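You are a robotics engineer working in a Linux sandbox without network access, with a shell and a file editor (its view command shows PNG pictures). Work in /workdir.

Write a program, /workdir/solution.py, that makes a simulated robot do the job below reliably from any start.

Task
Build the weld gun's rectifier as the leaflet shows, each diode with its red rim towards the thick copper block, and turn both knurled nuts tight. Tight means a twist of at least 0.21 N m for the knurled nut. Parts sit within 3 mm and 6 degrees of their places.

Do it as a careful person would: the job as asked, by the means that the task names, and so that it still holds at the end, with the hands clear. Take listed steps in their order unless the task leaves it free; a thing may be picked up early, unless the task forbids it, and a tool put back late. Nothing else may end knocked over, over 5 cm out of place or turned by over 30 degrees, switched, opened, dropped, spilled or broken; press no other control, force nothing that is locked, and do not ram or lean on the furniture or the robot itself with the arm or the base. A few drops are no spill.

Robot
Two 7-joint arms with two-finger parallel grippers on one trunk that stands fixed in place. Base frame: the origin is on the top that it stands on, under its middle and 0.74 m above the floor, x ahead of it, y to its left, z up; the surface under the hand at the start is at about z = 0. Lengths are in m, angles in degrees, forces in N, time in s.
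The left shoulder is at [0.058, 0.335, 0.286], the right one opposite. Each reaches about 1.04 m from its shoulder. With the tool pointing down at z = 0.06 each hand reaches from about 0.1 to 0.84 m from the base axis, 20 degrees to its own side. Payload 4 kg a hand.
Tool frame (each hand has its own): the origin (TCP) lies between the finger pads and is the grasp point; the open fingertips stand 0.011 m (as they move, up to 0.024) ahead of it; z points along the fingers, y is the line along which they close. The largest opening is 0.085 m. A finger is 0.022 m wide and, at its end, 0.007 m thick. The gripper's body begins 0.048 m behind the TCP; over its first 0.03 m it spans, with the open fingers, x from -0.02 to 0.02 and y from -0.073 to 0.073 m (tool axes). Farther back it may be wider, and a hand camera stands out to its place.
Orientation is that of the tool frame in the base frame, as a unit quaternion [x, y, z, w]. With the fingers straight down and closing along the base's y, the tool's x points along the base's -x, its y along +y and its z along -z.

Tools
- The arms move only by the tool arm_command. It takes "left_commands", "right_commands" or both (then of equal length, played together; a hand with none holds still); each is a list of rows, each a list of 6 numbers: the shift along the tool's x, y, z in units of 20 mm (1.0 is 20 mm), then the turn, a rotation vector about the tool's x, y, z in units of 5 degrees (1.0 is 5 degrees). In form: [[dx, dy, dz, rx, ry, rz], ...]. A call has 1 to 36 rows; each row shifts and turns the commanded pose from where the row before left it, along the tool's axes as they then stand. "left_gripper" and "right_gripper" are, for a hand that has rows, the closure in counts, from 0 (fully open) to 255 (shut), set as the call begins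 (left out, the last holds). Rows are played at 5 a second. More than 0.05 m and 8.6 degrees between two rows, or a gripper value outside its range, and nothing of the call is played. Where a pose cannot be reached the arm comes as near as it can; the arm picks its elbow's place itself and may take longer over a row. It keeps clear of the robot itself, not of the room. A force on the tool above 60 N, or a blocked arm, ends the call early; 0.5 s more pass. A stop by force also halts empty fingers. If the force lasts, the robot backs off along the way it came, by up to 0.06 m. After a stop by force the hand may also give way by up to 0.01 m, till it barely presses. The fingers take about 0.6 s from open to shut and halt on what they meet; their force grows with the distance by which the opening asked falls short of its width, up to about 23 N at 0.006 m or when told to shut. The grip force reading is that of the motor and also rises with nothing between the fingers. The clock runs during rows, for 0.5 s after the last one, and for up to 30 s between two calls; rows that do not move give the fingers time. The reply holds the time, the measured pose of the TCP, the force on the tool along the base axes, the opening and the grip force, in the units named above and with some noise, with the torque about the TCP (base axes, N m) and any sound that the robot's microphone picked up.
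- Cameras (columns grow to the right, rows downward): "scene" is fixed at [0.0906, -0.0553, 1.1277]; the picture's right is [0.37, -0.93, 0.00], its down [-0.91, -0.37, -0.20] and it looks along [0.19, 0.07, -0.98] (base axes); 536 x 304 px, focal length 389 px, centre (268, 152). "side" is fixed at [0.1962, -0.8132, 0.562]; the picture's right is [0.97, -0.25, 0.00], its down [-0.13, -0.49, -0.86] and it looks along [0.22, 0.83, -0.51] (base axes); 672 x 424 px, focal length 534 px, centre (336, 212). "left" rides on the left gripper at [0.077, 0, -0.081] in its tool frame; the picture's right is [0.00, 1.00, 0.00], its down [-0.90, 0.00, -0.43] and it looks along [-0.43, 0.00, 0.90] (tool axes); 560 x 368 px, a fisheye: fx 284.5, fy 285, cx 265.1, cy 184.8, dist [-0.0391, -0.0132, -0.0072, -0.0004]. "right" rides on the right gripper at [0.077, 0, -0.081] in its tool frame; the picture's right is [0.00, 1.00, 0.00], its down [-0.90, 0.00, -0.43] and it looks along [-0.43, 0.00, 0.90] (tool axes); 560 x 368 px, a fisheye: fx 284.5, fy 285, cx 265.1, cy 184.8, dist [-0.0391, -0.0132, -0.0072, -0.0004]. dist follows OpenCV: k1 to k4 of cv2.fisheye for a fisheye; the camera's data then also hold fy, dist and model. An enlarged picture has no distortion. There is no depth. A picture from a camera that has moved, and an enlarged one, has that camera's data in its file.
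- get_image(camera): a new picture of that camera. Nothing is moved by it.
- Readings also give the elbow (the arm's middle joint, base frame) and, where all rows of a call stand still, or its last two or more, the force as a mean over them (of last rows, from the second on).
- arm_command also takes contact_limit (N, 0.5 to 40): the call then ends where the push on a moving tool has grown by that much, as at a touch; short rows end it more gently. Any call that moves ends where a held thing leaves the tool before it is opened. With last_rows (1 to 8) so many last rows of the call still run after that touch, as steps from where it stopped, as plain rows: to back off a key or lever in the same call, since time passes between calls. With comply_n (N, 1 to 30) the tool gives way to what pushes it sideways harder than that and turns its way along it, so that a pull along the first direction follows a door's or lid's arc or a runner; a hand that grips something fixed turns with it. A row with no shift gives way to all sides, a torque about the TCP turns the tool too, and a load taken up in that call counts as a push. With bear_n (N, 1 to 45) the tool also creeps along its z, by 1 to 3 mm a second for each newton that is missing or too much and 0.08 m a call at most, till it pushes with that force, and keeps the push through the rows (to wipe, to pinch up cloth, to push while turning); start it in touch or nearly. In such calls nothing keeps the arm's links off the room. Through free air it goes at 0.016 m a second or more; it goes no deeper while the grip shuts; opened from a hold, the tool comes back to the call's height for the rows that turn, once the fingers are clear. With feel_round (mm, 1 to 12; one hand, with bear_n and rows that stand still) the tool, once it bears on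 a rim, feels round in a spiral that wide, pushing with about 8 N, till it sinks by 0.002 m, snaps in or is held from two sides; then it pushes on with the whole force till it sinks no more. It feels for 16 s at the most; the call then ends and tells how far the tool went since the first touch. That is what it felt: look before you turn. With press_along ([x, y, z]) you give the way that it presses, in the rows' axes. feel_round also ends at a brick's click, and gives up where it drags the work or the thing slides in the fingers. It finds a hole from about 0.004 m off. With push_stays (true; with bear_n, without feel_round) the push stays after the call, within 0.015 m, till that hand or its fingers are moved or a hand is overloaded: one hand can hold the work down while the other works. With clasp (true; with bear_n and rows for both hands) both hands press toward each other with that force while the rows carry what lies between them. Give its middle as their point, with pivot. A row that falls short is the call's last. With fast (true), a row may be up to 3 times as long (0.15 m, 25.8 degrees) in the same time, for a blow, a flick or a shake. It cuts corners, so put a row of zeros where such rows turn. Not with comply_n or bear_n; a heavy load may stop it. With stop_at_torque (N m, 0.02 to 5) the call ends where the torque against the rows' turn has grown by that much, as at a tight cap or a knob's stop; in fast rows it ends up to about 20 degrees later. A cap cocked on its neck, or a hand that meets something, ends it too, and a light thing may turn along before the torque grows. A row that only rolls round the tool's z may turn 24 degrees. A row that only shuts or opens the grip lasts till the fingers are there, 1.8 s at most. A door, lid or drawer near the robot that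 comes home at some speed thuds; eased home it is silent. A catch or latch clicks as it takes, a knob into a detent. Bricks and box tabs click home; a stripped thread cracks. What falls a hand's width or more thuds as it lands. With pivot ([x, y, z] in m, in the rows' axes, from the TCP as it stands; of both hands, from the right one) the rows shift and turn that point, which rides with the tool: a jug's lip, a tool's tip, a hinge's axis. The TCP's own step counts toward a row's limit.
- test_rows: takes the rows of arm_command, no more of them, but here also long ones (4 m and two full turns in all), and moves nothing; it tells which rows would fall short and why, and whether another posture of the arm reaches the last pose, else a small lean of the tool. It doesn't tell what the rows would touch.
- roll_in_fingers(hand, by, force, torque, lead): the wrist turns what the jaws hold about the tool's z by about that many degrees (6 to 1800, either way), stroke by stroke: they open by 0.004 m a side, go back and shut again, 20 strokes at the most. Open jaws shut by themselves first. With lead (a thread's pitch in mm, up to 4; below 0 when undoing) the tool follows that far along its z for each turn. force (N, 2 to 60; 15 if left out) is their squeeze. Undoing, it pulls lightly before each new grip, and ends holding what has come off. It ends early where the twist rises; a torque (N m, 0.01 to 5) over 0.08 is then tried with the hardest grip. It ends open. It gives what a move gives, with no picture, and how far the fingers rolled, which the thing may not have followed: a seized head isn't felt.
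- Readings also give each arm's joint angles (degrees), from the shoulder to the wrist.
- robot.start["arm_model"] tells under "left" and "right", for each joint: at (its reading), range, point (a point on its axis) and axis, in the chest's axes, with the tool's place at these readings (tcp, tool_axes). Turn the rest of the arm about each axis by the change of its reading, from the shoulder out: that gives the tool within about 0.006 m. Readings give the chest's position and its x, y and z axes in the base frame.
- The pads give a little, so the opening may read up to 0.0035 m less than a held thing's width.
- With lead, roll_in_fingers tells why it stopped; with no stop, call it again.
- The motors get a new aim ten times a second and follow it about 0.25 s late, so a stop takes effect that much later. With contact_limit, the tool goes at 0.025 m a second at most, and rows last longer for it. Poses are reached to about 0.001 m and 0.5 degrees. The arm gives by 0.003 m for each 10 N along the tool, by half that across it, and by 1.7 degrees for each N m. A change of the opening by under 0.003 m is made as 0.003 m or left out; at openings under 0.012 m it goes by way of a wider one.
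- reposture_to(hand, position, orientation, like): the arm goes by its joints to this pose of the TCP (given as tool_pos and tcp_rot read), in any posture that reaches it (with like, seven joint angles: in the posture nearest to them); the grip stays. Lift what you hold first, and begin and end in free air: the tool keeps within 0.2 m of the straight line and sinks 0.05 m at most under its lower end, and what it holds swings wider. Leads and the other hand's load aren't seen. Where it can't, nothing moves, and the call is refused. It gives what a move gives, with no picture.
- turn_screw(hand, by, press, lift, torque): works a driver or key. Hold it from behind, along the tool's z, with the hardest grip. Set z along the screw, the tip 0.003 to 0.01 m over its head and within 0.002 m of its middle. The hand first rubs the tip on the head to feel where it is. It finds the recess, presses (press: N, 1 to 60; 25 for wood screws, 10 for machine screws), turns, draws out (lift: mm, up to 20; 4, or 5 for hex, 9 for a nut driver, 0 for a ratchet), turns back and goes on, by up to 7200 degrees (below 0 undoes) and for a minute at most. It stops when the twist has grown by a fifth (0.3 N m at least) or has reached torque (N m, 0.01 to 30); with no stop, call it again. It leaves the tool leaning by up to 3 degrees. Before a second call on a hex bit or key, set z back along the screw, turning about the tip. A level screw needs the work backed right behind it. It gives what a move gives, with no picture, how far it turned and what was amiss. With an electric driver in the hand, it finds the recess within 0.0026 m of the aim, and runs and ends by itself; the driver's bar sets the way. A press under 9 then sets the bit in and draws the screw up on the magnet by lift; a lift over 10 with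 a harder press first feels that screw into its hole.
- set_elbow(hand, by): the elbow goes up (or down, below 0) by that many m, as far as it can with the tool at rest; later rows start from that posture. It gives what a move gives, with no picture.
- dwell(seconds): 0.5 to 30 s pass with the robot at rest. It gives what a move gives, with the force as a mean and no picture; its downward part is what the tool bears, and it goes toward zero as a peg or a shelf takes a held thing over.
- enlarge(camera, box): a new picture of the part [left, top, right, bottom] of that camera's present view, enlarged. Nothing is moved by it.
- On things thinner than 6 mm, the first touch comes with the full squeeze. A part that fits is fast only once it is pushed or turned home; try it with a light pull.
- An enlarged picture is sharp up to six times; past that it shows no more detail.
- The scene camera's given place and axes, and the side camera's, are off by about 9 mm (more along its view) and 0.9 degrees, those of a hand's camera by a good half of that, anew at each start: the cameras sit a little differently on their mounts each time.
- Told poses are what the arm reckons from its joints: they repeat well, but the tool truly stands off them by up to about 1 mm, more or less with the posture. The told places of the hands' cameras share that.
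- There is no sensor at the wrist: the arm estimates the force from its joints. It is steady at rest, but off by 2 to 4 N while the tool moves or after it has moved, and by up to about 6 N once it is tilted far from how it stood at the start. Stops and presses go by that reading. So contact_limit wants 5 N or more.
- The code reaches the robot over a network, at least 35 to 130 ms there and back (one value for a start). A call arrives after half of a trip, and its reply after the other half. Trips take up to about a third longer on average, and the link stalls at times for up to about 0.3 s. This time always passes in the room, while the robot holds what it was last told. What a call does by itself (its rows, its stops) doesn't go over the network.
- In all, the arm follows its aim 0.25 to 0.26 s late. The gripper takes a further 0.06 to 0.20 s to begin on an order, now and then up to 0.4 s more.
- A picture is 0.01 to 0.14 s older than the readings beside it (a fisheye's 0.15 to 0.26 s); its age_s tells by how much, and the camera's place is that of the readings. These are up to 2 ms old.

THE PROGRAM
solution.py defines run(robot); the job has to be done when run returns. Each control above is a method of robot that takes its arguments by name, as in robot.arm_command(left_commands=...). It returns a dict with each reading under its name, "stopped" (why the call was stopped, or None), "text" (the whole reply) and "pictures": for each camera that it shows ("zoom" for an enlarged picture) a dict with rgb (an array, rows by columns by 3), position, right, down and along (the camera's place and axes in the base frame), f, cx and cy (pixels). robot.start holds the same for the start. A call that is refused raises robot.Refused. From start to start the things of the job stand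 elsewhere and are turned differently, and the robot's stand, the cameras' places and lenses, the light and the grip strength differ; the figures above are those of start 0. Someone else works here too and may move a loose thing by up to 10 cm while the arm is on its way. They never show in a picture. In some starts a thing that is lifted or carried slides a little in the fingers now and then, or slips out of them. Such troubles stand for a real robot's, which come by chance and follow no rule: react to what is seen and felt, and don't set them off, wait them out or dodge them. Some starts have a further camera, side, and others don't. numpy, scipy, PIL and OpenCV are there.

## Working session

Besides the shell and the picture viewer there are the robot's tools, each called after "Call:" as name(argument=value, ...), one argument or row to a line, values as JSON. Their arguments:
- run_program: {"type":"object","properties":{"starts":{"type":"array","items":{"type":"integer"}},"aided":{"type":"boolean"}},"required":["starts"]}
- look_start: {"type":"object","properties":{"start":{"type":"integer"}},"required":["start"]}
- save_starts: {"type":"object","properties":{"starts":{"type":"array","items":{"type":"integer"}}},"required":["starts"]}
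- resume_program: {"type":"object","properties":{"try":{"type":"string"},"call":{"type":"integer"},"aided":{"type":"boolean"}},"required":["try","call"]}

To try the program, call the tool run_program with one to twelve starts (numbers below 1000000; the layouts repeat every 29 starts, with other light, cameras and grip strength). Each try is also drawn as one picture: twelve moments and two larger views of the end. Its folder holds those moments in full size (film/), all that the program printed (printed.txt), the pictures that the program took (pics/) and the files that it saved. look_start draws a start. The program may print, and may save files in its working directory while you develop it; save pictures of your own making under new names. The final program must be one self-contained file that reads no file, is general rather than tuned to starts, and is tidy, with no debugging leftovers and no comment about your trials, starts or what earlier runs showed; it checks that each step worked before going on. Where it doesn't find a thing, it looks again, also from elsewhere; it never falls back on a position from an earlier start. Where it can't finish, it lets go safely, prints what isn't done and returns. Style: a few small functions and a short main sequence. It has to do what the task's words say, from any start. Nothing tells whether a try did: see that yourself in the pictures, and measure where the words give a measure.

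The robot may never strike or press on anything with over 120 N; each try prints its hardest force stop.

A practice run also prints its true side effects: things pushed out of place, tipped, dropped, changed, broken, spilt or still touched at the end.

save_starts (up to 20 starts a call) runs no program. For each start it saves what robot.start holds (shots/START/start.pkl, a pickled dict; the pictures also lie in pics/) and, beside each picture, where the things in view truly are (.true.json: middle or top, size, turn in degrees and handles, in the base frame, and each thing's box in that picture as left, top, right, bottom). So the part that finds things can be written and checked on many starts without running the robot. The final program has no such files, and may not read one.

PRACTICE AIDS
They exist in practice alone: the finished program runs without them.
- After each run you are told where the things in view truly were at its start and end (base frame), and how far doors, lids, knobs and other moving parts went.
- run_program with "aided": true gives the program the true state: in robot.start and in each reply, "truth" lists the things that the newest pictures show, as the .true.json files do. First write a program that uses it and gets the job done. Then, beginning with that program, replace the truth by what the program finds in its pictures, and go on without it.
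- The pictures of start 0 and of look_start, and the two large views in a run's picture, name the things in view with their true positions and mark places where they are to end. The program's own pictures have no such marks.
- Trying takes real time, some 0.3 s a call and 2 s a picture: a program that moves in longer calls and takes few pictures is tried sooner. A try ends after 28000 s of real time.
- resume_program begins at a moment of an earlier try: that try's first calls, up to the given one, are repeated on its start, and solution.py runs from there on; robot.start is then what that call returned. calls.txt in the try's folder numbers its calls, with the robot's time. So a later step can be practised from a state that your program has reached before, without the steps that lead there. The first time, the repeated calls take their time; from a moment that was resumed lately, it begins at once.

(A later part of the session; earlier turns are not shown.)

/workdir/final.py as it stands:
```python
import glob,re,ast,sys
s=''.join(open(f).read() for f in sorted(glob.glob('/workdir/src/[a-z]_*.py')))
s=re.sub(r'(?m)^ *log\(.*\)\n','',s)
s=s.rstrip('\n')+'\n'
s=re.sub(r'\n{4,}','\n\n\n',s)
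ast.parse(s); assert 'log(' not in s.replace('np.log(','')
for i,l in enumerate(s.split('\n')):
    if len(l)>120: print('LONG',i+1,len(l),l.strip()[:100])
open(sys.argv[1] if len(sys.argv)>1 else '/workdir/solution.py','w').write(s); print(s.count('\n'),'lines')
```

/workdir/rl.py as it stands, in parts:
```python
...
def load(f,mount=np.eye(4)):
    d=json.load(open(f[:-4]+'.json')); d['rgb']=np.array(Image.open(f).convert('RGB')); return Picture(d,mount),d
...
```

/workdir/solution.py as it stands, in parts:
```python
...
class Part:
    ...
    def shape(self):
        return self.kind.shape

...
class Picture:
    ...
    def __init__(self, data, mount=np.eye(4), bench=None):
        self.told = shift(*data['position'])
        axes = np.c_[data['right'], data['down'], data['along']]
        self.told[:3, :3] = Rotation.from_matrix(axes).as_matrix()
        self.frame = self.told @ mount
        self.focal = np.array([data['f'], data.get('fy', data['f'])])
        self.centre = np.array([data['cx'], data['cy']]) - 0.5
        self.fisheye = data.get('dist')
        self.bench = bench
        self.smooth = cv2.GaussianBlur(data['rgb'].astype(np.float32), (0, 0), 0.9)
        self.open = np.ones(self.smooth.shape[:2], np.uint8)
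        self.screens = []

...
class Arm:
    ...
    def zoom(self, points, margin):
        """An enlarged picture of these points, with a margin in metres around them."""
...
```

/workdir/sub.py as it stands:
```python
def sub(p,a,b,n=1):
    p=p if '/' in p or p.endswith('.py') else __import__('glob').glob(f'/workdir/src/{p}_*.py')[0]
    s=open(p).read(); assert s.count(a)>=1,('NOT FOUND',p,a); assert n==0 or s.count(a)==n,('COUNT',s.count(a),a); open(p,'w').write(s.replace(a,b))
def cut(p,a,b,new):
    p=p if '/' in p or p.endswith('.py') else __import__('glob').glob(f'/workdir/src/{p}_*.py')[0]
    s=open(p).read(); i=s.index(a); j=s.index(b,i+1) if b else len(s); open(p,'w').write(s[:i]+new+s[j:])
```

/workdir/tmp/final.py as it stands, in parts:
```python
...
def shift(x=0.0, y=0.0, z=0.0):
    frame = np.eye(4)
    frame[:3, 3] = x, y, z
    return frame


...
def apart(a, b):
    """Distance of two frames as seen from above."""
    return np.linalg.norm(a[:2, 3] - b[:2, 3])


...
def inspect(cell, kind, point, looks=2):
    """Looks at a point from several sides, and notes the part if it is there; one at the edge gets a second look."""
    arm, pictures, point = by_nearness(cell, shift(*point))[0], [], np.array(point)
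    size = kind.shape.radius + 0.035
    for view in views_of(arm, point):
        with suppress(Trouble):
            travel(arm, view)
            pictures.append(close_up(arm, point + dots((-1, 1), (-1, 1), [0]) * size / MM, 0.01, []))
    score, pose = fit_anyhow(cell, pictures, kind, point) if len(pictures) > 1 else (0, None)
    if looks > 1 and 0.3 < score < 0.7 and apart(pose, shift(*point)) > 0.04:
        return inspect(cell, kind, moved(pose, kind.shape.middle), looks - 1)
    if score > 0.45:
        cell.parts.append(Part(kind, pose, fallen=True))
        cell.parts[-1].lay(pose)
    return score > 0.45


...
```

```bash
cd /workdir; cut -c1-150 runs/033_start159/log.txt | grep -v "^  \|^Time" | head -70; python3 final.py; rm -rf tmp/src034; cp -r src tmp/src034; cp solution.py tmp/final034.py; diff tmp/final031.py solution.py
```

```text
907  go r (463.2 61.2 310.0 y-169.8 t0.0) elbow 0.04 [ 36  37 -18  55  11  89 140] 
915  go r (579.0 107.9 220.0 y40.2 t0.0) elbow 0.00 [41 60  4 23 -4 96  1] 
920  go r (590.3 15.4 310.0 y-49.8 t0.0) elbow 0.01 [ 37  51  15  27 -12 103 -79] 
920  INSPECT disc spring [540.  75.  50.] 0.815 (426.7 23.5 3.6 y1.8 t0.4) #1
935  go r (455.2 31.7 214.6 y-171.8 t20.0) elbow 0.06 [ 26  25 -24  99  20  39 130] 
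935   see r tie plate (548.7 75.8 -0.2 y95.1 t0.0) d [-0.0 -0.6 -0.2 | -0.0 0.0 -0.2] score 0.59 #2
935   see r thrust puck (547.8 75.5 72.3 y95.2 t1.4) d [-0.3 0.9 -0.2 | 1.3 0.5 0.0] score 0.80 #3
935 PICK disc spring right (424.5 16.0 23.9 y-107.1 t46.6) lean 133 0.012 
953  go r (407.7 -39.6 78.9 y-107.1 t46.6) elbow 0.01 [  15   40    0  136 -119   45   -5] 
953   see r disc spring (425.6 15.2 6.7 y73.1 t0.9) d [-8.3 1.3 -0.6 | -0.3 -0.5 0.0] score 0.71 #4
954   see r disc spring (425.6 15.2 5.6 y73.1 t1.1) d [0.1 0.0 0.5 | -0.9 0.5 0.0] score 0.71 #5
962  touch (423.5 7.7 21.3 y-106.1 t47.0) [-0.7  0.   1.8] 
965  grip r disc spring 0.000 (421.8 7.4 24.2 y-106.2 t46.7) [-0.6  0.4  3.7] 
965 TROUBLE the fingers did not close on the disc spring 
976  go r (461.5 50.6 290.0 y43.5 t0.0) elbow 0.01 [42 35 -3 61  2 84 -1] 
984  go r (402.6 39.4 180.0 y-165.7 t0.0) elbow 0.06 [ 34  35 -22  85  14  62 136] 
990  go r (444.7 44.9 187.2 y44.3 t20.0) elbow 0.03 [ 56  26  16 102 -14  34  12] 
997  go r (464.6 2.6 180.0 y-75.7 t0.0) elbow 0.06 [  54   36   24   82  -16   65 -102] 
997  INSPECT disc spring [452.  52.  10.] 0.939 (442.7 43.8 1.3 y-175.2 t0.4) #6
1013  go r (455.8 31.4 214.6 y-171.9 t20.0) elbow 0.05 [ 30  24 -18  99  15  39 134] 
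1013   see r tie plate (548.5 75.5 0.0 y95.2 t0.0) d [0.2 0.3 0.0 | 0.0 -0.0 0.1] score 0.65 #7
1013   see r thrust puck (547.8 75.6 72.2 y95.2 t1.4) d [-0.1 -0.2 -0.3 | 1.3 0.5 0.0] score 0.79 #8
1013 PICK disc spring right (442.7 43.8 22.7 y49.8 t0.0) lean 0 0.011 
1022  go r (442.7 43.8 102.7 y49.8 t0.0) elbow 0.04 [ 54  43  17  85 -14  55  16] 
1022   see r disc spring (442.5 43.8 -0.0 y49.8 t0.0) d [-0.1 0.2 -0.0 | 0.0 0.0 -0.0] score 0.71 #9
1024   see r disc spring (442.7 43.6 0.0 y49.8 t0.0) d [-0.0 -0.2 0.0 | 0.0 0.0 0.0] score 0.70 #10
1033  touch (441.9 44.0 19.2 y50.1 t0.1) [1.2 0.5 1.8] 
1035  grip r disc spring 44.000 (442.5 44.3 21.8 y50.2 t0.2) [ 1.1 -0.9  3.1] 
1037   see r disc spring (443.0 44.0 19.6 y49.8 t1.5) d [0.6 -0.5 0.6 | -0.2 1.5 -0.0] score 0.86 #11
1041  go r (547.7 75.2 146.2 y50.5 t1.5) elbow 0.03 [ 45  51  14  57 -12  72  18] 
1041   see r disc spring (548.8 75.5 125.8 y50.3 t0.9) d [0.4 0.1 0.4 | -0.1 -0.8 -0.0] score 0.85 #12
1041   see r tie plate (548.0 75.6 0.1 y95.3 t0.0) d [0.1 0.4 0.1 | -0.0 -0.0 0.2] score 0.56 #13
1041   see r thrust puck (547.1 75.6 72.9 y95.4 t0.0) d [0.0 0.2 0.4 | 0.0 0.0 0.0] score 0.69 #14
1050   see r disc spring (546.6 75.7 91.7 y50.3 t0.2) d [0.4 0.2 0.1 | -0.1 -0.3 -0.0] score 0.86 #15
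1050   see r tie plate (548.1 75.8 1.4 y94.8 t0.0) d [0.3 -0.1 1.4 | -0.0 0.0 -0.4] score 0.65 #16
1057   see r disc spring (547.7 75.9 83.4 y49.8 t0.4) d [0.1 0.0 0.1 | 0.0 0.1 0.0] score 0.85 #17
1057  seat disc spring True 1.425 (547.7 75.9 83.4 y49.8 t0.4) [-0.4  0.2  1.9] 
1062   see r disc spring (547.3 75.7 83.2 y49.8 t0.6) d [-0.4 0.2 1.2 | 0.1 0.6 0.0] score 0.86 #18
1062 PICK yoke right (560.0 -63.0 25.6 y115.0 t0.0) lean 0 0.009 
1069  go r (560.0 -63.0 105.6 y115.0 t0.0) elbow 0.00 [29 46  2 76 -2 58 88] 
1069   see r yoke (559.5 -64.3 -0.1 y115.0 t0.0) d [-1.0 1.0 -0.1 | 0.0 0.0 -0.0] score 0.85 #19
1071   see r yoke (559.5 -64.3 0.1 y115.0 t0.0) d [-0.0 -0.0 0.1 | -0.0 0.0 0.0] score 0.77 #20
1081  grip r yoke 28.100 (560.2 -64.5 25.8 y114.9 t0.2) [ 1.   1.5 -0.3] 
1083   see r yoke (559.4 -63.1 30.1 y115.0 t0.7) d [0.4 0.2 0.8 | 0.0 0.7 0.0] score 0.98 #21
1087  go r (548.7 74.6 150.0 y94.8 t0.6) elbow 0.01 [42 51  7 55 -6 73 59] 
1087   see r yoke (547.6 75.4 126.1 y95.3 t0.4) d [0.3 -0.1 0.2 | 0.0 -0.1 -0.0] score 0.99 #22
1087   see r tie plate (548.1 75.3 -0.1 y94.7 t0.0) d [-0.5 0.3 -0.1 | -0.0 -0.0 -0.3] score 0.57 #23
1092   see r yoke (547.6 74.9 115.9 y95.0 t0.3) d [-0.4 -0.1 0.2 | -0.0 0.2 0.1] score 0.94 #24
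1092   see r tie plate (548.1 75.0 0.1 y94.8 t0.0) d [-0.3 0.1 0.1 | -0.0 -0.0 -0.0] score 0.59 #25
1098   see r yoke (548.4 75.0 105.6 y94.5 t0.4) d [0.2 0.0 -0.2 | -0.0 -0.1 0.1] score 0.95 #26
1098  seat yoke True 17.642 (548.4 75.0 105.6 y94.5 t0.4) [ 0.6  0.7 -1.8] 
1102  low r (548.3 75.2 88.8 y94.6 t0.5) [ 0.4  0.3 -1.8] 
1102   see r yoke (548.3 74.8 88.9 y94.4 t0.2) d [-0.4 0.0 0.1 | 0.0 -0.4 -0.1] score 0.96 #27
1102  seat yoke True 0.909 (548.3 74.8 88.9 y94.4 t0.2) [ 0.4  0.3 -1.8] 
1107   see r yoke (548.3 73.5 87.7 y94.4 t0.5) d [-1.3 0.1 -0.3 | -0.2 -0.4 -0.1] score 0.94 #28
1107 PICK knurled nut right (525.0 200.0 27.6 y58.0 t0.0) lean 0 0.012 
1114  go r (525.0 200.0 107.6 y58.0 t0.0) elbow 0.01 [ 51  68  12  26 -11  86  12] 
1114   see r knurled nut (524.6 198.7 -0.0 y58.0 t0.0) d [-1.4 -0.3 -0.0 | 0.0 0.0 -0.0] score 0.98 #29
1116   see r knurled nut (524.5 198.4 0.0 y58.0 t0.0) d [-0.2 -0.0 0.0 | 0.0 0.0 -0.0] score 1.00 #30
1126  grip r knurled nut 28.100 (524.9 198.1 27.7 y58.2 t0.1) [-0.9  1.4  2.5] 
1128   see r knurled nut (525.3 197.7 30.3 y58.0 t0.4) d [0.1 0.1 0.6 | -0.1 -0.4 -0.0] score 0.97 #31
1132 TEXT ['t: 1132.0', "right joints allow a turn about the tool's z of: [210.0, -210.0]", 'stops so far: 2', 'stopped in row 12 (right hand): the he
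1132 TROUBLE the right hand did not get there: stopped in row 12 (right hand): the held thing left the tool; the commanded pose is now the measured on
1132 Traceback (most recent call last):
<run_path>.Trouble: the right hand did not get there: stopped in row 12 (right hand): the held thing left the tool; the commanded pose is now the meas

During handling of the above exception, another exception occurred:

Traceback (most recent call last):
2018 lines
168a169
>         self.of_hole = (self.face_a * self.face_b).sum(1) < -0.9
306c307
< SPRING = Kind('disc spring', 1, solid([disc(44, 0, 2.5), disc(17, 2.5, 6)]),
---
> SPRING = Kind('disc spring', 1, solid([disc(44, 0, 2.5), disc(17, 2.5, 6)], (), [(17, 3.5)]),
505c506
<     keep = ((a > 0) != (b > 0)) & (((shape.face_a * shape.face_b).sum(1) > -0.9) | (a > 0))
---
>     keep = ((a > 0) != (b > 0)) & (~shape.of_hole | (a > 0))
512,513c513,514
<     keep = (~shape.hides(points + ray[keep] * 0.5 * MM, eye, -0.1 * MM) & ~hidden(picture, world, screens)
<             & picture.holds(pixels))
---
>     in_front = points + (ray * np.where(shape.of_hole, 5 * MM, 0.5 * MM)[:, None])[keep]  # a hole may lie in a hollow
>     keep = ~shape.hides(in_front, eye, -0.1 * MM) & ~hidden(picture, world, screens) & picture.holds(pixels)
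1202c1203,1206
<     """Looks at one part from all sides to learn how the hand's camera sits on its mount."""
---
>     """Looks at one part from all sides to learn how the hand's camera sits on its mount; a broad one serves best."""
>     def unfitness(part):
>         return not part.kind.period, part.kind is YOKE, apart(part.pose, shift(*arm.shoulder + [0.35, 0, 0]))
> 
1208,1209c1212
<             parts = [part for part in cell.parts if part.kind is not BASE]
<             parts.sort(key=lambda part: (not part.kind.period, apart(part.pose, shift(*arm.shoulder + [0.35, 0, 0]))))
---
>             parts = sorted((part for part in cell.parts if part.kind is not BASE), key=unfitness)
1466a1470,1474
> def handicap(arm):
>     """What speaks against an arm: that it is not the one at work, and its failures at the present step."""
>     return (2 * is_parked(arm) + 4 * sum(failed is arm for failed, _ in arm.cell.shunned)) * MM
> 
> 
1472c1480
<         rated = [(pick.merit + after - 2 * MM * is_parked(pick.arm), pick) for pick in picks
---
>         rated = [(pick.merit + after - handicap(pick.arm), pick) for pick in picks
1765a1774
>     play = min(6 * MM, depth * (0.55 if arm.load.kind is NUT else 0.75))
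1771c1780
<         if level and -3 * MM < off[2, 3] < min(0.55 * depth, 6 * MM):
---
>         if level and -3 * MM < off[2, 3] < play:
```

View /workdir/runs/033_start159/see001.jpg

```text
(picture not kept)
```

```bash
cd /workdir && python3 - <<'E'
from sub import *
sub('g',"if looks > 1 and 0.3 < score < 0.7 and apart(pose, shift(*point)) > 0.04:","if looks > 1 and score > 0.3 and apart(pose, shift(*point)) > (0.04 if score < 0.7 else 0.06):")
E
python3 t4.py 12 22 & python3 t4.py 14 4; wait; python3 final.py; rm -rf tmp/src034; cp -r src tmp/src034; cp solution.py tmp/final034.py
```

```text
12 r r r r10 r r HIGH-aside *r-47/65(0.32,-0.04) r r10!2 r r l l l 34s
14 l l10 *r20/0(0.40,0.00) r l l r *r-47/65(0.40,0.00) r [slide plate l55 g-30 y15 d0.04 t24] *l47/0(0.40,0.00) r r r r r r 36s
4 r r r r!2 r r *r-47/65(0.48,-0.20) r *l-30/0(0.40,0.08) l l l r r r 30s
{'t': (np.float64(0.5), np.float64(1.61)), 'rows': (np.float64(22.03), np.int64(48)), 'high': (np.float64(12.35), np.int64(41)), 'over': (np.float64(1.97), np.int64(28))}
22 r r r r r r HIGH-aside *r-47/65(0.40,0.00) r r r l10 [slide yoke r45 g47 y-15 d0.04 t-25] HIGH-aside *r-47/0(0.40,0.00) r r *r30/0(0.40,0.00) r 33s
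{'t': (np.float64(0.5), np.float64(1.83)), 'rows': (np.float64(26.5), np.int64(55)), 'high': (np.float64(15.63), np.int64(54)), 'over': (np.float64(1.23), np.int64(8))}
2018 lines
```

Call:
run_program(
  starts=[169,170,171,172,173,174,175,176,177,178,179,180],
)

```text
start 169: the program ran to its end; ended at 1666 s after 711 calls; force stops 0; side effects: none; picture: runs/034_start169/film.png
truly, at the start (base frame, m): tie plate middle [0.272, -0.022, 0.056], turned -157.0 degrees; insulating sleeve middle [0.235, 0.219, 0.043], turned -90.0 degrees; insulating sleeve middle [0.235, 0.171, 0.043], turned -90.0 degrees; insulating board middle [0.43, 0.25, 0.016], turned -90.0 degrees; thin copper plate middle [0.157, 0.156, 0.006], turned 85.0 degrees; welding diode middle [0.372, 0.424, 0.007], turned 68.0 degrees; thick copper block middle [0.318, 0.128, 0.008], turned -108.0 degrees; welding diode middle [0.411, 0.098, 0.007], turned -7.0 degrees; thin copper plate middle [0.328, 0.301, 0.006], turned -177.0 degrees; thrust puck middle [0.36, -0.27, 0.007], turned 35.0 degrees; disc spring middle [0.43, -0.085, 0.017], turned -90.0 degrees; steel yoke middle [0.178, -0.281, 0.006], turned -169.0 degrees; knurled nut middle [0.143, -0.129, 0.009], turned -173.0 degrees; knurled nut middle [0.45, -0.168, 0.009], turned 114.0 degrees; leaflet middle [0.592, 0.116, 0.133], turned -84.0 degrees
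truly, at the end (base frame, m): tie plate middle [0.272, -0.023, 0.056], turned -158.0 degrees; insulating sleeve middle [0.234, -0.039, 0.05], turned -108.0 degrees; insulating sleeve middle [0.312, -0.008, 0.05], turned -107.0 degrees; insulating board middle [0.273, -0.024, 0.015], turned -158.0 degrees; thin copper plate middle [0.268, -0.012, 0.071], turned 22.0 degrees; welding diode middle [0.273, -0.024, 0.032], turned 45.0 degrees; thick copper block middle [0.277, -0.035, 0.047], turned 22.0 degrees; welding diode middle [0.273, -0.023, 0.058], turned 76.0 degrees; thin copper plate middle [0.269, -0.012, 0.023], turned 22.0 degrees; thrust puck middle [0.273, -0.023, 0.08], turned 72.0 degrees; disc spring middle [0.273, -0.023, 0.085], turned -53.0 degrees; steel yoke middle [0.272, -0.023, 0.094], turned -159.0 degrees; knurled nut middle [0.311, -0.008, 0.108], turned -172.0 degrees; knurled nut middle [0.233, -0.039, 0.108], turned 45.0 degrees

start 170: the program ran to its end; ended at 1748 s after 755 calls; force stops 0; side effects: none; picture: runs/034_start170/film.png
truly, at the start (base frame, m): tie plate middle [0.187, -0.239, 0.056], turned -80.0 degrees; insulating sleeve middle [0.235, 0.219, 0.043], turned -90.0 degrees; insulating sleeve middle [0.235, 0.171, 0.043], turned -90.0 degrees; insulating board middle [0.43, 0.25, 0.016], turned -90.0 degrees; thin copper plate middle [0.18, 0.321, 0.006], turned -67.0 degrees; welding diode middle [0.245, 0.109, 0.007], turned -96.0 degrees; thick copper block middle [0.134, 0.083, 0.008], turned -19.0 degrees; welding diode middle [0.443, -0.275, 0.007], turned 30.0 degrees; thin copper plate middle [0.318, 0.222, 0.006], turned -1.0 degrees; thrust puck middle [0.289, -0.138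, 0.007], turned 82.0 degrees; disc spring middle [0.43, -0.085, 0.017], turned -90.0 degrees; steel yoke middle [0.341, 0.048, 0.006], turned -123.0 degrees; knurled nut middle [0.24, -0.003, 0.009], turned -8.0 degrees; knurled nut middle [0.22, -0.057, 0.009], turned -2.0 degrees; leaflet middle [0.591, 0.158, 0.133], turned -90.0 degrees
truly, at the end (base frame, m): tie plate middle [0.221, -0.244, 0.056], turned -77.0 degrees; insulating sleeve middle [0.212, -0.203, 0.05], turned -139.0 degrees; insulating sleeve middle [0.231, -0.285, 0.05], turned -96.0 degrees; insulating board middle [0.222, -0.244, 0.015], turned -76.0 degrees; thin copper plate middle [0.209, -0.247, 0.071], turned 104.0 degrees; welding diode middle [0.221, -0.245, 0.032], turned -54.0 degrees; thick copper block middle [0.233, -0.242, 0.047], turned 104.0 degrees; welding diode middle [0.222, -0.246, 0.058], turned 163.0 degrees; thin copper plate middle [0.21, -0.247, 0.023], turned 104.0 degrees; thrust puck middle [0.22, -0.245, 0.08], turned 81.0 degrees; disc spring middle [0.221, -0.244, 0.085], turned -137.0 degrees; steel yoke middle [0.221, -0.243, 0.094], turned -77.0 degrees; knurled nut middle [0.212, -0.203, 0.108], turned -52.0 degrees; knurled nut middle [0.231, -0.285, 0.108], turned 0.0 degrees

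start 171: the program ran to its end; ended at 1507 s after 469 calls; force stops 0; side effects: none; picture: runs/034_start171/film.png
truly, at the start (base frame, m): tie plate middle [0.3, 0.153, 0.056], turned -168.0 degrees; insulating sleeve middle [0.235, 0.269, 0.043], turned -90.0 degrees; insulating sleeve middle [0.235, 0.221, 0.043], turned -90.0 degrees; insulating board middle [0.43, 0.3, 0.016], turned -90.0 degrees; thin copper plate middle [0.354, 0.299, 0.006], turned -62.0 degrees; welding diode middle [0.157, 0.448, 0.007], turned 24.0 degrees; thick copper block middle [0.295, -0.015, 0.008], turned 8.0 degrees; welding diode middle [0.156, -0.001, 0.007], turned -72.0 degrees; thin copper plate middle [0.434, 0.467, 0.006], turned -140.0 degrees; thrust puck middle [0.175, 0.216, 0.007], turned -68.0 degrees; disc spring middle [0.43, -0.035, 0.017], turned -90.0 degrees; steel yoke middle [0.41, 0.117, 0.006], turned -87.0 degrees; knurled nut middle [0.37, -0.211, 0.009], turned -176.0 degrees; knurled nut middle [0.207, -0.228, 0.009], turned 85.0 degrees; leaflet middle [0.608, 0.002, 0.133], turned -89.0 degrees
truly, at the end (base frame, m): tie plate middle [0.3, 0.152, 0.056], turned -168.0 degrees; insulating sleeve middle [0.259, 0.143, 0.05], turned -84.0 degrees; insulating sleeve middle [0.342, 0.16, 0.05], turned -118.0 degrees; insulating board middle [0.301, 0.151, 0.015], turned 12.0 degrees; thin copper plate middle [0.354, 0.299, 0.006], turned -62.0 degrees; welding diode middle [0.157, 0.448, 0.007], turned 24.0 degrees; thick copper block middle [0.295, -0.015, 0.008], turned 8.0 degrees; welding diode middle [0.156, -0.001, 0.007], turned -72.0 degrees; thin copper plate middle [0.322, 0.199, 0.018], turned 22.0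 degrees; thrust puck middle [0.175, 0.216, 0.007], turned -68.0 degrees; disc spring middle [0.43, -0.035, 0.017], turned -90.0 degrees; steel yoke middle [0.41, 0.117, 0.006], turned -87.0 degrees; knurled nut middle [0.37, -0.211, 0.009], turned -176.0 degrees; knurled nut middle [0.207, -0.228, 0.009], turned 85.0 degrees
Not done: thin copper plate, diode, thick copper block, turned diode, thin copper plate, thrust puck, disc spring, yoke, knurled nut, knurled nut, tightening both nuts; the thin copper plate cannot be brought within reach.

start 172: the program ran to its end; ended at 1991 s after 836 calls; force stops 0; side effects: none; picture: runs/034_start172/film.png
truly, at the start (base frame, m): tie plate middle [0.701, -0.039, 0.056], turned -3.0 degrees; insulating sleeve middle [0.431, -0.115, 0.043], turned 0.0 degrees; insulating sleeve middle [0.479, -0.115, 0.043], turned 0.0 degrees; insulating board middle [0.4, 0.08, 0.016], turned 0.0 degrees; thin copper plate middle [0.432, -0.014, 0.006], turned -154.0 degrees; welding diode middle [0.48, -0.224, 0.007], turned 75.0 degrees; thick copper block middle [0.752, -0.204, 0.008], turned 135.0 degrees; welding diode middle [0.569, -0.044, 0.007], turned -124.0 degrees; thin copper plate middle [0.237, -0.049, 0.006], turned -102.0 degrees; thrust puck middle [0.645, -0.199, 0.007], turned 83.0 degrees; disc spring middle [0.735, 0.08, 0.017], turned 0.0 degrees; steel yoke middle [0.986, -0.056, 0.006], turned -155.0 degrees; knurled nut middle [0.884, 0.001, 0.009], turned 86.0 degrees; knurled nut middle [0.845, 0.094, 0.009], turned -63.0 degrees; leaflet middle [0.563, 0.286, 0.133], turned -13.0 degrees
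truly, at the end (base frame, m): tie plate middle [0.633, -0.107, 0.056], turned 11.0 degrees; insulating sleeve middle [0.592, -0.115, 0.05], turned -2.0 degrees; insulating sleeve middle [0.674, -0.098, 0.05], turned -1.0 degrees; insulating board middle [0.633, -0.106, 0.015], turned 11.0 degrees; thin copper plate middle [0.631, -0.095, 0.071], turned 11.0 degrees; welding diode middle [0.632, -0.106, 0.032], turned 86.0 degrees; thick copper block middle [0.636, -0.118, 0.047], turned 12.0 degrees; welding diode middle [0.634, -0.106, 0.058], turned 1.0 degrees; thin copper plate middle [0.63, -0.094, 0.023], turned 11.0 degrees; thrust puck middle [0.634, -0.107, 0.08], turned 168.0 degrees; disc spring middle [0.634, -0.107, 0.085], turned -19.0 degrees; steel yoke middle [0.632, -0.108, 0.094], turned -168.0 degrees; knurled nut middle [0.674, -0.099, 0.108], turned -30.0 degrees; knurled nut middle [0.591, -0.115, 0.108], turned -121.0 degrees

start 173: the program ran to its end; ended at 1767 s after 801 calls; force stops 0; side effects: none; picture: runs/034_start173/film.png
truly, at the start (base frame, m): tie plate middle [0.698, -0.157, 0.056], turned 172.0 degrees; insulating sleeve middle [0.431, -0.115, 0.043], turned 0.0 degrees; insulating sleeve middle [0.479, -0.115, 0.043], turned 0.0 degrees; insulating board middle [0.4, 0.08, 0.016], turned 0.0 degrees; thin copper plate middle [0.44, -0.027, 0.006], turned -17.0 degrees; welding diode middle [0.554, 0.002, 0.007], turned -8.0 degrees; thick copper block middle [0.833, -0.148, 0.008], turned 69.0 degrees; welding diode middle [0.742, -0.03, 0.007], turned 47.0 degrees; thin copper plate middle [0.212, 0.067, 0.006], turned 103.0 degrees; thrust puck middle [0.604, -0.238, 0.007], turned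 -14.0 degrees; disc spring middle [0.735, 0.08, 0.017], turned 0.0 degrees; steel yoke middle [0.94, 0.065, 0.006], turned 110.0 degrees; knurled nut middle [0.607, -0.086, 0.009], turned 114.0 degrees; knurled nut middle [0.582, 0.078, 0.009], turned -43.0 degrees; leaflet middle [0.693, 0.282, 0.133], turned 2.0 degrees
truly, at the end (base frame, m): tie plate middle [0.657, -0.159, 0.056], turned 167.0 degrees; insulating sleeve middle [0.698, -0.168, 0.05], turned -13.0 degrees; insulating sleeve middle [0.617, -0.149, 0.05], turned -12.0 degrees; insulating board middle [0.658, -0.16, 0.015], turned -13.0 degrees; thin copper plate middle [0.655, -0.171, 0.071], turned 167.0 degrees; welding diode middle [0.658, -0.158, 0.032], turned -37.0 degrees; thick copper block middle [0.661, -0.147, 0.047], turned 167.0 degrees; welding diode middle [0.658, -0.158, 0.058], turned -122.0 degrees; thin copper plate middle [0.655, -0.17, 0.023], turned 167.0 degrees; thrust puck middle [0.658, -0.159, 0.08], turned -26.0 degrees; disc spring middle [0.657, -0.159, 0.085], turned -118.0 degrees; steel yoke middle [0.657, -0.159, 0.094], turned 167.0 degrees; knurled nut middle [0.616, -0.149, 0.108], turned 4.0 degrees; knurled nut middle [0.698, -0.169, 0.108], turned -112.0 degrees

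start 174: the program ran to its end; ended at 1658 s after 718 calls; force stops 0; side effects: none; picture: runs/034_start174/film.png
truly, at the start (base frame, m): tie plate middle [0.232, 0.073, 0.056], turned 62.0 degrees; insulating sleeve middle [0.235, 0.219, 0.043], turned -90.0 degrees; insulating sleeve middle [0.235, 0.171, 0.043], turned -90.0 degrees; insulating board middle [0.43, 0.25, 0.016], turned -90.0 degrees; thin copper plate middle [0.352, 0.054, 0.006], turned 99.0 degrees; welding diode middle [0.182, 0.232, 0.007], turned 1.0 degrees; thick copper block middle [0.299, -0.142, 0.008], turned 103.0 degrees; welding diode middle [0.197, -0.096, 0.007], turned 123.0 degrees; thin copper plate middle [0.31, 0.467, 0.006], turned 20.0 degrees; thrust puck middle [0.446, -0.021, 0.007], turned 75.0 degrees; disc spring middle [0.43, -0.085, 0.017], turned -90.0 degrees; steel yoke middle [0.484, -0.306, 0.006], turned -108.0 degrees; knurled nut middle [0.414, -0.233, 0.009], turned -71.0 degrees; knurled nut middle [0.214, -0.302, 0.009], turned -146.0 degrees; leaflet middle [0.63, 0.074, 0.133], turned -79.0 degrees
truly, at the end (base frame, m): tie plate middle [0.231, 0.072, 0.056], turned 60.0 degrees; insulating sleeve middle [0.209, 0.035, 0.05], turned -102.0 degrees; insulating sleeve middle [0.252, 0.107, 0.05], turned -102.0 degrees; insulating board middle [0.231, 0.071, 0.015], turned -120.0 degrees; thin copper plate middle [0.221, 0.077, 0.023], turned 60.0 degrees; welding diode middle [0.231, 0.071, 0.058], turned 172.0 degrees; thick copper block middle [0.242, 0.065, 0.047], turned 59.0 degrees; welding diode middle [0.23, 0.071, 0.032], turned 94.0 degrees; thin copper plate middle [0.22, 0.077, 0.071], turned 60.0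 degrees; thrust puck middle [0.23, 0.071, 0.08], turned 74.0 degrees; disc spring middle [0.23, 0.072, 0.085], turned -61.0 degrees; steel yoke middle [0.231, 0.071, 0.094], turned -120.0 degrees; knurled nut middle [0.21, 0.035, 0.108], turned -53.0 degrees; knurled nut middle [0.252, 0.108, 0.108], turned -148.0 degrees

start 175: the program ran to its end; ended at 1776 s after 763 calls; force stops 0; side effects: none; picture: runs/034_start175/film.png
truly, at the start (base frame, m): tie plate middle [0.213, 0.002, 0.056], turned -3.0 degrees; insulating sleeve middle [0.185, 0.269, 0.043], turned -90.0 degrees; insulating sleeve middle [0.185, 0.221, 0.043], turned -90.0 degrees; insulating board middle [0.38, 0.3, 0.016], turned -90.0 degrees; thin copper plate middle [0.277, 0.246, 0.006], turned 124.0 degrees; welding diode middle [0.071, 0.104, 0.007], turned -103.0 degrees; thick copper block middle [0.24, 0.101, 0.008], turned 162.0 degrees; welding diode middle [0.106, -0.229, 0.007], turned 34.0 degrees; thin copper plate middle [0.224, 0.421, 0.006], turned -52.0 degrees; thrust puck middle [0.283, -0.256, 0.007], turned -149.0 degrees; disc spring middle [0.38, -0.035, 0.017], turned -90.0 degrees; steel yoke middle [0.328, -0.157, 0.006], turned -157.0 degrees; knurled nut middle [0.097, -0.068, 0.009], turned 165.0 degrees; knurled nut middle [0.181, -0.176, 0.009], turned 28.0 degrees; leaflet middle [0.591, 0.06, 0.133], turned -96.0 degrees
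truly, at the end (base frame, m): tie plate middle [0.217, 0.002, 0.056], turned -10.0 degrees; insulating sleeve middle [0.259, -0.005, 0.05], turned 4.0 degrees; insulating sleeve middle [0.177, 0.01, 0.05], turned -72.0 degrees; insulating board middle [0.217, 0.002, 0.015], turned 170.0 degrees; thin copper plate middle [0.217, -0.01, 0.023], turned 170.0 degrees; welding diode middle [0.218, 0.001, 0.032], turned -173.0 degrees; thick copper block middle [0.22, 0.015, 0.047], turned 170.0 degrees; welding diode middle [0.218, 0.003, 0.058], turned 124.0 degrees; thin copper plate middle [0.216, -0.01, 0.071], turned 171.0 degrees; thrust puck middle [0.218, 0.002, 0.08], turned -129.0 degrees; disc spring middle [0.218, 0.001, 0.085], turned 6.0 degrees; steel yoke middle [0.217, 0.003, 0.094], turned 170.0 degrees; knurled nut middle [0.259, -0.005, 0.108], turned -173.0 degrees; knurled nut middle [0.176, 0.009, 0.108], turned 8.0 degrees

start 176: the program ran to its end; ended at 1935 s after 814 calls; force stops 0; side effects: none; picture: runs/034_start176/film.png
truly, at the start (base frame, m): tie plate middle [0.182, -0.008, 0.056], turned 174.0 degrees; insulating sleeve middle [0.185, 0.169, 0.043], turned -90.0 degrees; insulating sleeve middle [0.185, 0.121, 0.043], turned -90.0 degrees; insulating board middle [0.38, 0.2, 0.016], turned -90.0 degrees; thin copper plate middle [0.329, 0.078, 0.006], turned 2.0 degrees; welding diode middle [0.21, 0.349, 0.007], turned 38.0 degrees; thick copper block middle [0.244, -0.358, 0.008], turned -167.0 degrees; welding diode middle [0.116, 0.113, 0.007], turned -21.0 degrees; thin copper plate middle [0.323, 0.325, 0.006], turned 19.0 degrees; thrust puck middle [0.278, -0.133, 0.007], turned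 -112.0 degrees; disc spring middle [0.38, -0.135, 0.017], turned -90.0 degrees; steel yoke middle [0.406, -0.324, 0.006], turned 66.0 degrees; knurled nut middle [0.3, -0.054, 0.009], turned -40.0 degrees; knurled nut middle [0.208, -0.183, 0.009], turned -166.0 degrees; leaflet middle [0.569, 0.11, 0.133], turned -85.0 degrees
truly, at the end (base frame, m): tie plate middle [0.178, -0.014, 0.056], turned 171.0 degrees; insulating sleeve middle [0.136, -0.007, 0.05], turned -102.0 degrees; insulating sleeve middle [0.219, -0.021, 0.05], turned -96.0 degrees; insulating board middle [0.178, -0.015, 0.015], turned 171.0 degrees; thin copper plate middle [0.176, -0.026, 0.071], turned 171.0 degrees; welding diode middle [0.177, -0.014, 0.032], turned -18.0 degrees; thick copper block middle [0.18, -0.002, 0.047], turned 171.0 degrees; welding diode middle [0.178, -0.014, 0.058], turned -113.0 degrees; thin copper plate middle [0.175, -0.026, 0.023], turned 171.0 degrees; thrust puck middle [0.179, -0.014, 0.08], turned -121.0 degrees; disc spring middle [0.178, -0.014, 0.085], turned -84.0 degrees; steel yoke middle [0.179, -0.014, 0.094], turned -9.0 degrees; knurled nut middle [0.22, -0.021, 0.108], turned -113.0 degrees; knurled nut middle [0.137, -0.007, 0.108], turned 159.0 degrees

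start 177: the program ran to its end; ended at 3161 s after 1214 calls; force stops 0; side effects: none; picture: runs/034_start177/film.png
truly, at the start (base frame, m): tie plate middle [0.321, 0.1, 0.056], turned 39.0 degrees; insulating sleeve middle [0.235, 0.219, 0.043], turned -90.0 degrees; insulating sleeve middle [0.235, 0.171, 0.043], turned -90.0 degrees; insulating board middle [0.43, 0.25, 0.016], turned -90.0 degrees; thin copper plate middle [0.502, 0.392, 0.006], turned -127.0 degrees; welding diode middle [0.12, 0.198, 0.007], turned -89.0 degrees; thick copper block middle [0.126, -0.022, 0.008], turned 162.0 degrees; welding diode middle [0.451, -0.322, 0.007], turned -123.0 degrees; thin copper plate middle [0.212, 0.379, 0.006], turned 145.0 degrees; thrust puck middle [0.215, -0.145, 0.007], turned 135.0 degrees; disc spring middle [0.43, -0.085, 0.017], turned -90.0 degrees; steel yoke middle [0.132, -0.226, 0.006], turned 69.0 degrees; knurled nut middle [0.345, -0.188, 0.009], turned -79.0 degrees; knurled nut middle [0.299, -0.105, 0.009], turned -137.0 degrees; leaflet middle [0.582, -0.036, 0.133], turned -87.0 degrees
truly, at the end (base frame, m): tie plate middle [0.323, 0.102, 0.056], turned 37.0 degrees; insulating sleeve middle [0.289, 0.076, 0.05], turned -93.0 degrees; insulating sleeve middle [0.356, 0.127, 0.05], turned -111.0 degrees; insulating board middle [0.323, 0.102, 0.015], turned -143.0 degrees; thin copper plate middle [0.315, 0.111, 0.023], turned 37.0 degrees; thick copper block middle [0.33, 0.092, 0.047], turned 37.0 degrees; welding diode middle [0.322, 0.101, 0.032], turned -72.0 degrees; thin copper plate middle [0.315, 0.111, 0.071], turned 37.0 degrees; thrust puck middle [0.323, 0.102, 0.08], turned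 -158.0 degrees; disc spring middle [0.323, 0.102, 0.085], turned -68.0 degrees; steel yoke middle [0.323, 0.102, 0.094], turned 37.0 degrees; knurled nut middle [0.356, 0.127, 0.108], turned -170.0 degrees; knurled nut middle [0.289, 0.076, 0.108], turned -157.0 degrees

start 178: the program ran to its end; ended at 1667 s after 738 calls; force stops 0; side effects: none; picture: runs/034_start178/film.png
truly, at the start (base frame, m): tie plate middle [0.28, 0.066, 0.056], turned -82.0 degrees; insulating sleeve middle [0.185, 0.219, 0.043], turned -90.0 degrees; insulating sleeve middle [0.185, 0.171, 0.043], turned -90.0 degrees; insulating board middle [0.38, 0.25, 0.016], turned -90.0 degrees; thin copper plate middle [0.259, 0.237, 0.006], turned -84.0 degrees; welding diode middle [0.394, 0.092, 0.007], turned -155.0 degrees; thick copper block middle [0.276, -0.135, 0.008], turned -90.0 degrees; welding diode middle [0.11, -0.078, 0.007], turned -66.0 degrees; thin copper plate middle [0.195, 0.439, 0.006], turned -87.0 degrees; thrust puck middle [0.23, -0.265, 0.007], turned -54.0 degrees; disc spring middle [0.38, -0.085, 0.017], turned -90.0 degrees; steel yoke middle [0.125, 0.087, 0.006], turned 164.0 degrees; knurled nut middle [0.352, -0.241, 0.009], turned 77.0 degrees; knurled nut middle [0.361, -0.314, 0.009], turned 31.0 degrees; leaflet middle [0.587, 0.08, 0.133], turned -103.0 degrees
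truly, at the end (base frame, m): tie plate middle [0.281, 0.066, 0.056], turned -83.0 degrees; insulating sleeve middle [0.277, 0.107, 0.05], turned -100.0 degrees; insulating sleeve middle [0.286, 0.024, 0.05], turned -110.0 degrees; insulating board middle [0.281, 0.066, 0.015], turned -84.0 degrees; thin copper plate middle [0.269, 0.064, 0.023], turned 97.0 degrees; welding diode middle [0.281, 0.065, 0.032], turned -118.0 degrees; thick copper block middle [0.293, 0.068, 0.047], turned 96.0 degrees; welding diode middle [0.281, 0.067, 0.058], turned -23.0 degrees; thin copper plate middle [0.269, 0.063, 0.071], turned 96.0 degrees; thrust puck middle [0.281, 0.065, 0.08], turned -32.0 degrees; disc spring middle [0.282, 0.065, 0.085], turned -113.0 degrees; steel yoke middle [0.281, 0.066, 0.094], turned 97.0 degrees; knurled nut middle [0.286, 0.024, 0.108], turned 90.0 degrees; knurled nut middle [0.276, 0.107, 0.108], turned 78.0 degrees

start 179: the program ran to its end; ended at 1797 s after 759 calls; force stops 0; side effects: none; picture: runs/034_start179/film.png
truly, at the start (base frame, m): tie plate middle [0.344, 0.048, 0.056], turned -179.0 degrees; insulating sleeve middle [0.235, 0.219, 0.043], turned -90.0 degrees; insulating sleeve middle [0.235, 0.171, 0.043], turned -90.0 degrees; insulating board middle [0.43, 0.25, 0.016], turned -90.0 degrees; thin copper plate middle [0.217, 0.344, 0.006], turned 29.0 degrees; welding diode middle [0.456, 0.143, 0.007], turned -7.0 degrees; thick copper block middle [0.346, -0.159, 0.008], turned -86.0 degrees; welding diode middle [0.194, 0.109, 0.007], turned 68.0 degrees; thin copper plate middle [0.284, 0.508, 0.006], turned -173.0 degrees; thrust puck middle [0.252, -0.198, 0.007], turned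 180.0 degrees; disc spring middle [0.43, -0.085, 0.017], turned -90.0 degrees; steel yoke middle [0.446, -0.262, 0.006], turned 125.0 degrees; knurled nut middle [0.258, -0.267, 0.009], turned -42.0 degrees; knurled nut middle [0.214, -0.354, 0.009], turned 45.0 degrees; leaflet middle [0.635, 0.1, 0.133], turned -79.0 degrees
truly, at the end (base frame, m): tie plate middle [0.345, 0.048, 0.056], turned -179.0 degrees; insulating sleeve middle [0.303, 0.047, 0.05], turned -101.0 degrees; insulating sleeve middle [0.387, 0.048, 0.05], turned -114.0 degrees; insulating board middle [0.345, 0.048, 0.015], turned -179.0 degrees; thin copper plate middle [0.344, 0.06, 0.023], turned 1.0 degrees; welding diode middle [0.344, 0.048, 0.032], turned -7.0 degrees; thick copper block middle [0.345, 0.034, 0.047], turned 1.0 degrees; welding diode middle [0.345, 0.047, 0.058], turned 31.0 degrees; thin copper plate middle [0.345, 0.06, 0.071], turned 1.0 degrees; thrust puck middle [0.346, 0.048, 0.08], turned -148.0 degrees; disc spring middle [0.346, 0.048, 0.085], turned -75.0 degrees; steel yoke middle [0.344, 0.047, 0.094], turned -180.0 degrees; knurled nut middle [0.387, 0.048, 0.108], turned -35.0 degrees; knurled nut middle [0.303, 0.047, 0.108], turned 53.0 degrees

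start 180: the program ran to its end; ended at 1750 s after 762 calls; force stops 0; side effects: none; picture: runs/034_start180/film.png
truly, at the start (base frame, m): tie plate middle [0.238, -0.146, 0.056], turned 53.0 degrees; insulating sleeve middle [0.185, 0.269, 0.043], turned -90.0 degrees; insulating sleeve middle [0.185, 0.221, 0.043], turned -90.0 degrees; insulating board middle [0.38, 0.3, 0.016], turned -90.0 degrees; thin copper plate middle [0.036, 0.192, 0.006], turned 57.0 degrees; welding diode middle [0.181, 0.078, 0.007], turned -82.0 degrees; thick copper block middle [0.461, -0.186, 0.008], turned 3.0 degrees; welding diode middle [0.226, 0.153, 0.007], turned -56.0 degrees; thin copper plate middle [0.294, 0.354, 0.006], turned 87.0 degrees; thrust puck middle [0.304, 0.164, 0.007], turned -153.0 degrees; disc spring middle [0.38, -0.035, 0.017], turned -90.0 degrees; steel yoke middle [0.12, -0.026, 0.006], turned -64.0 degrees; knurled nut middle [0.208, -0.3, 0.009], turned -84.0 degrees; knurled nut middle [0.298, 0.032, 0.009], turned 89.0 degrees; leaflet middle [0.577, 0.103, 0.133], turned -100.0 degrees
truly, at the end (base frame, m): tie plate middle [0.238, -0.147, 0.056], turned 50.0 degrees; insulating sleeve middle [0.265, -0.115, 0.05], turned 160.0 degrees; insulating sleeve middle [0.212, -0.179, 0.05], turned -127.0 degrees; insulating board middle [0.238, -0.147, 0.015], turned -130.0 degrees; thin copper plate middle [0.229, -0.139, 0.023], turned 50.0 degrees; welding diode middle [0.238, -0.147, 0.032], turned -53.0 degrees; thick copper block middle [0.248, -0.154, 0.047], turned 50.0 degrees; welding diode middle [0.239, -0.147, 0.058], turned -158.0 degrees; thin copper plate middle [0.229, -0.139, 0.071], turned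 50.0 degrees; thrust puck middle [0.239, -0.147, 0.08], turned 152.0 degrees; disc spring middle [0.239, -0.147, 0.085], turned -100.0 degrees; steel yoke middle [0.238, -0.147, 0.094], turned 49.0 degrees; knurled nut middle [0.265, -0.115, 0.108], turned -114.0 degrees; knurled nut middle [0.211, -0.179, 0.108], turned 38.0 degrees
```

```bash
cd /workdir && cmp solution.py tmp/final034.py && echo same && cat > tmp/rims.py <<'E'
import glob,json,numpy as np,cv2
END={169:(.272,-.023),170:(.221,-.244),172:(.633,-.107),173:(.657,-.159),174:(.231,.072),175:(.217,.002),176:(.178,-.014),177:(.323,.102),178:(.281,.066),179:(.345,.048),180:(.238,-.147)}
tiles=[]
for s,xy in END.items():
    fs=sorted(glob.glob('runs/034_start%d/pics/*zoom.json'%s),key=lambda f:int(f.split('/')[-1].split('_')[0])); pair=[]
    for h in (.0315,.0575):
        best=None
        for f in fs:
            d=json.load(open(f)); o=np.array(d['position'])
            if not .2<o[2]<.27: continue
            im=cv2.imread(f[:-5]+'.png'); H,W=im.shape[:2]
            p=np.array([*xy,h])-o; c=np.array([p@d['right'],p@d['down'],p@d['along']])
            u=c[:2]/c[2]*d['f']+[d['cx'],d['cy']]; mm=c[2]/d['f']*1000
            if np.linalg.norm(u-[W/2,H/2])*mm<9 and max(W,H)*mm<95: best=(f,im)
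        t=cv2.resize(best[1],(200,200)) if best else np.zeros((200,200,3),np.uint8)
        cv2.putText(t,'%d %s %s'%(s,'lower' if h<.04 else 'upper',best[0].split('/')[-1][:-10] if best else ''),(3,14),0,.5,(0,255,255),1); pair.append(t)
    tiles.append(np.hstack(pair))
tiles.append(tiles[0]*0)
cv2.imwrite('tmp/rims.png',np.vstack([np.hstack(tiles[i:i+3]) for i in range(0,12,3)]))
E
python3 tmp/rims.py; for d in runs/034_start*; do echo -n "$d searches at: "; awk '$4=="get_image" && $2>200 {printf "%d ", $2}' $d/calls.txt; echo; done
```

```text
same
runs/034_start169 searches at: 
runs/034_start170 searches at: 202 717 
runs/034_start171 searches at: 
runs/034_start172 searches at: 985 1391 
runs/034_start173 searches at: 605 917 
runs/034_start174 searches at: 265 319 
runs/034_start175 searches at: 269 1197 1261 
runs/034_start176 searches at: 477 629 971 1040 
runs/034_start177 searches at: 344 409 665 794 1032 1148 1260 1323 1413 1493 1577 1676 1739 1834 1934 2030 2103 2147 2220 2265 2310 
runs/034_start178 searches at: 354 
runs/034_start179 searches at: 368 536 655 
runs/034_start180 searches at: 249 524 
```

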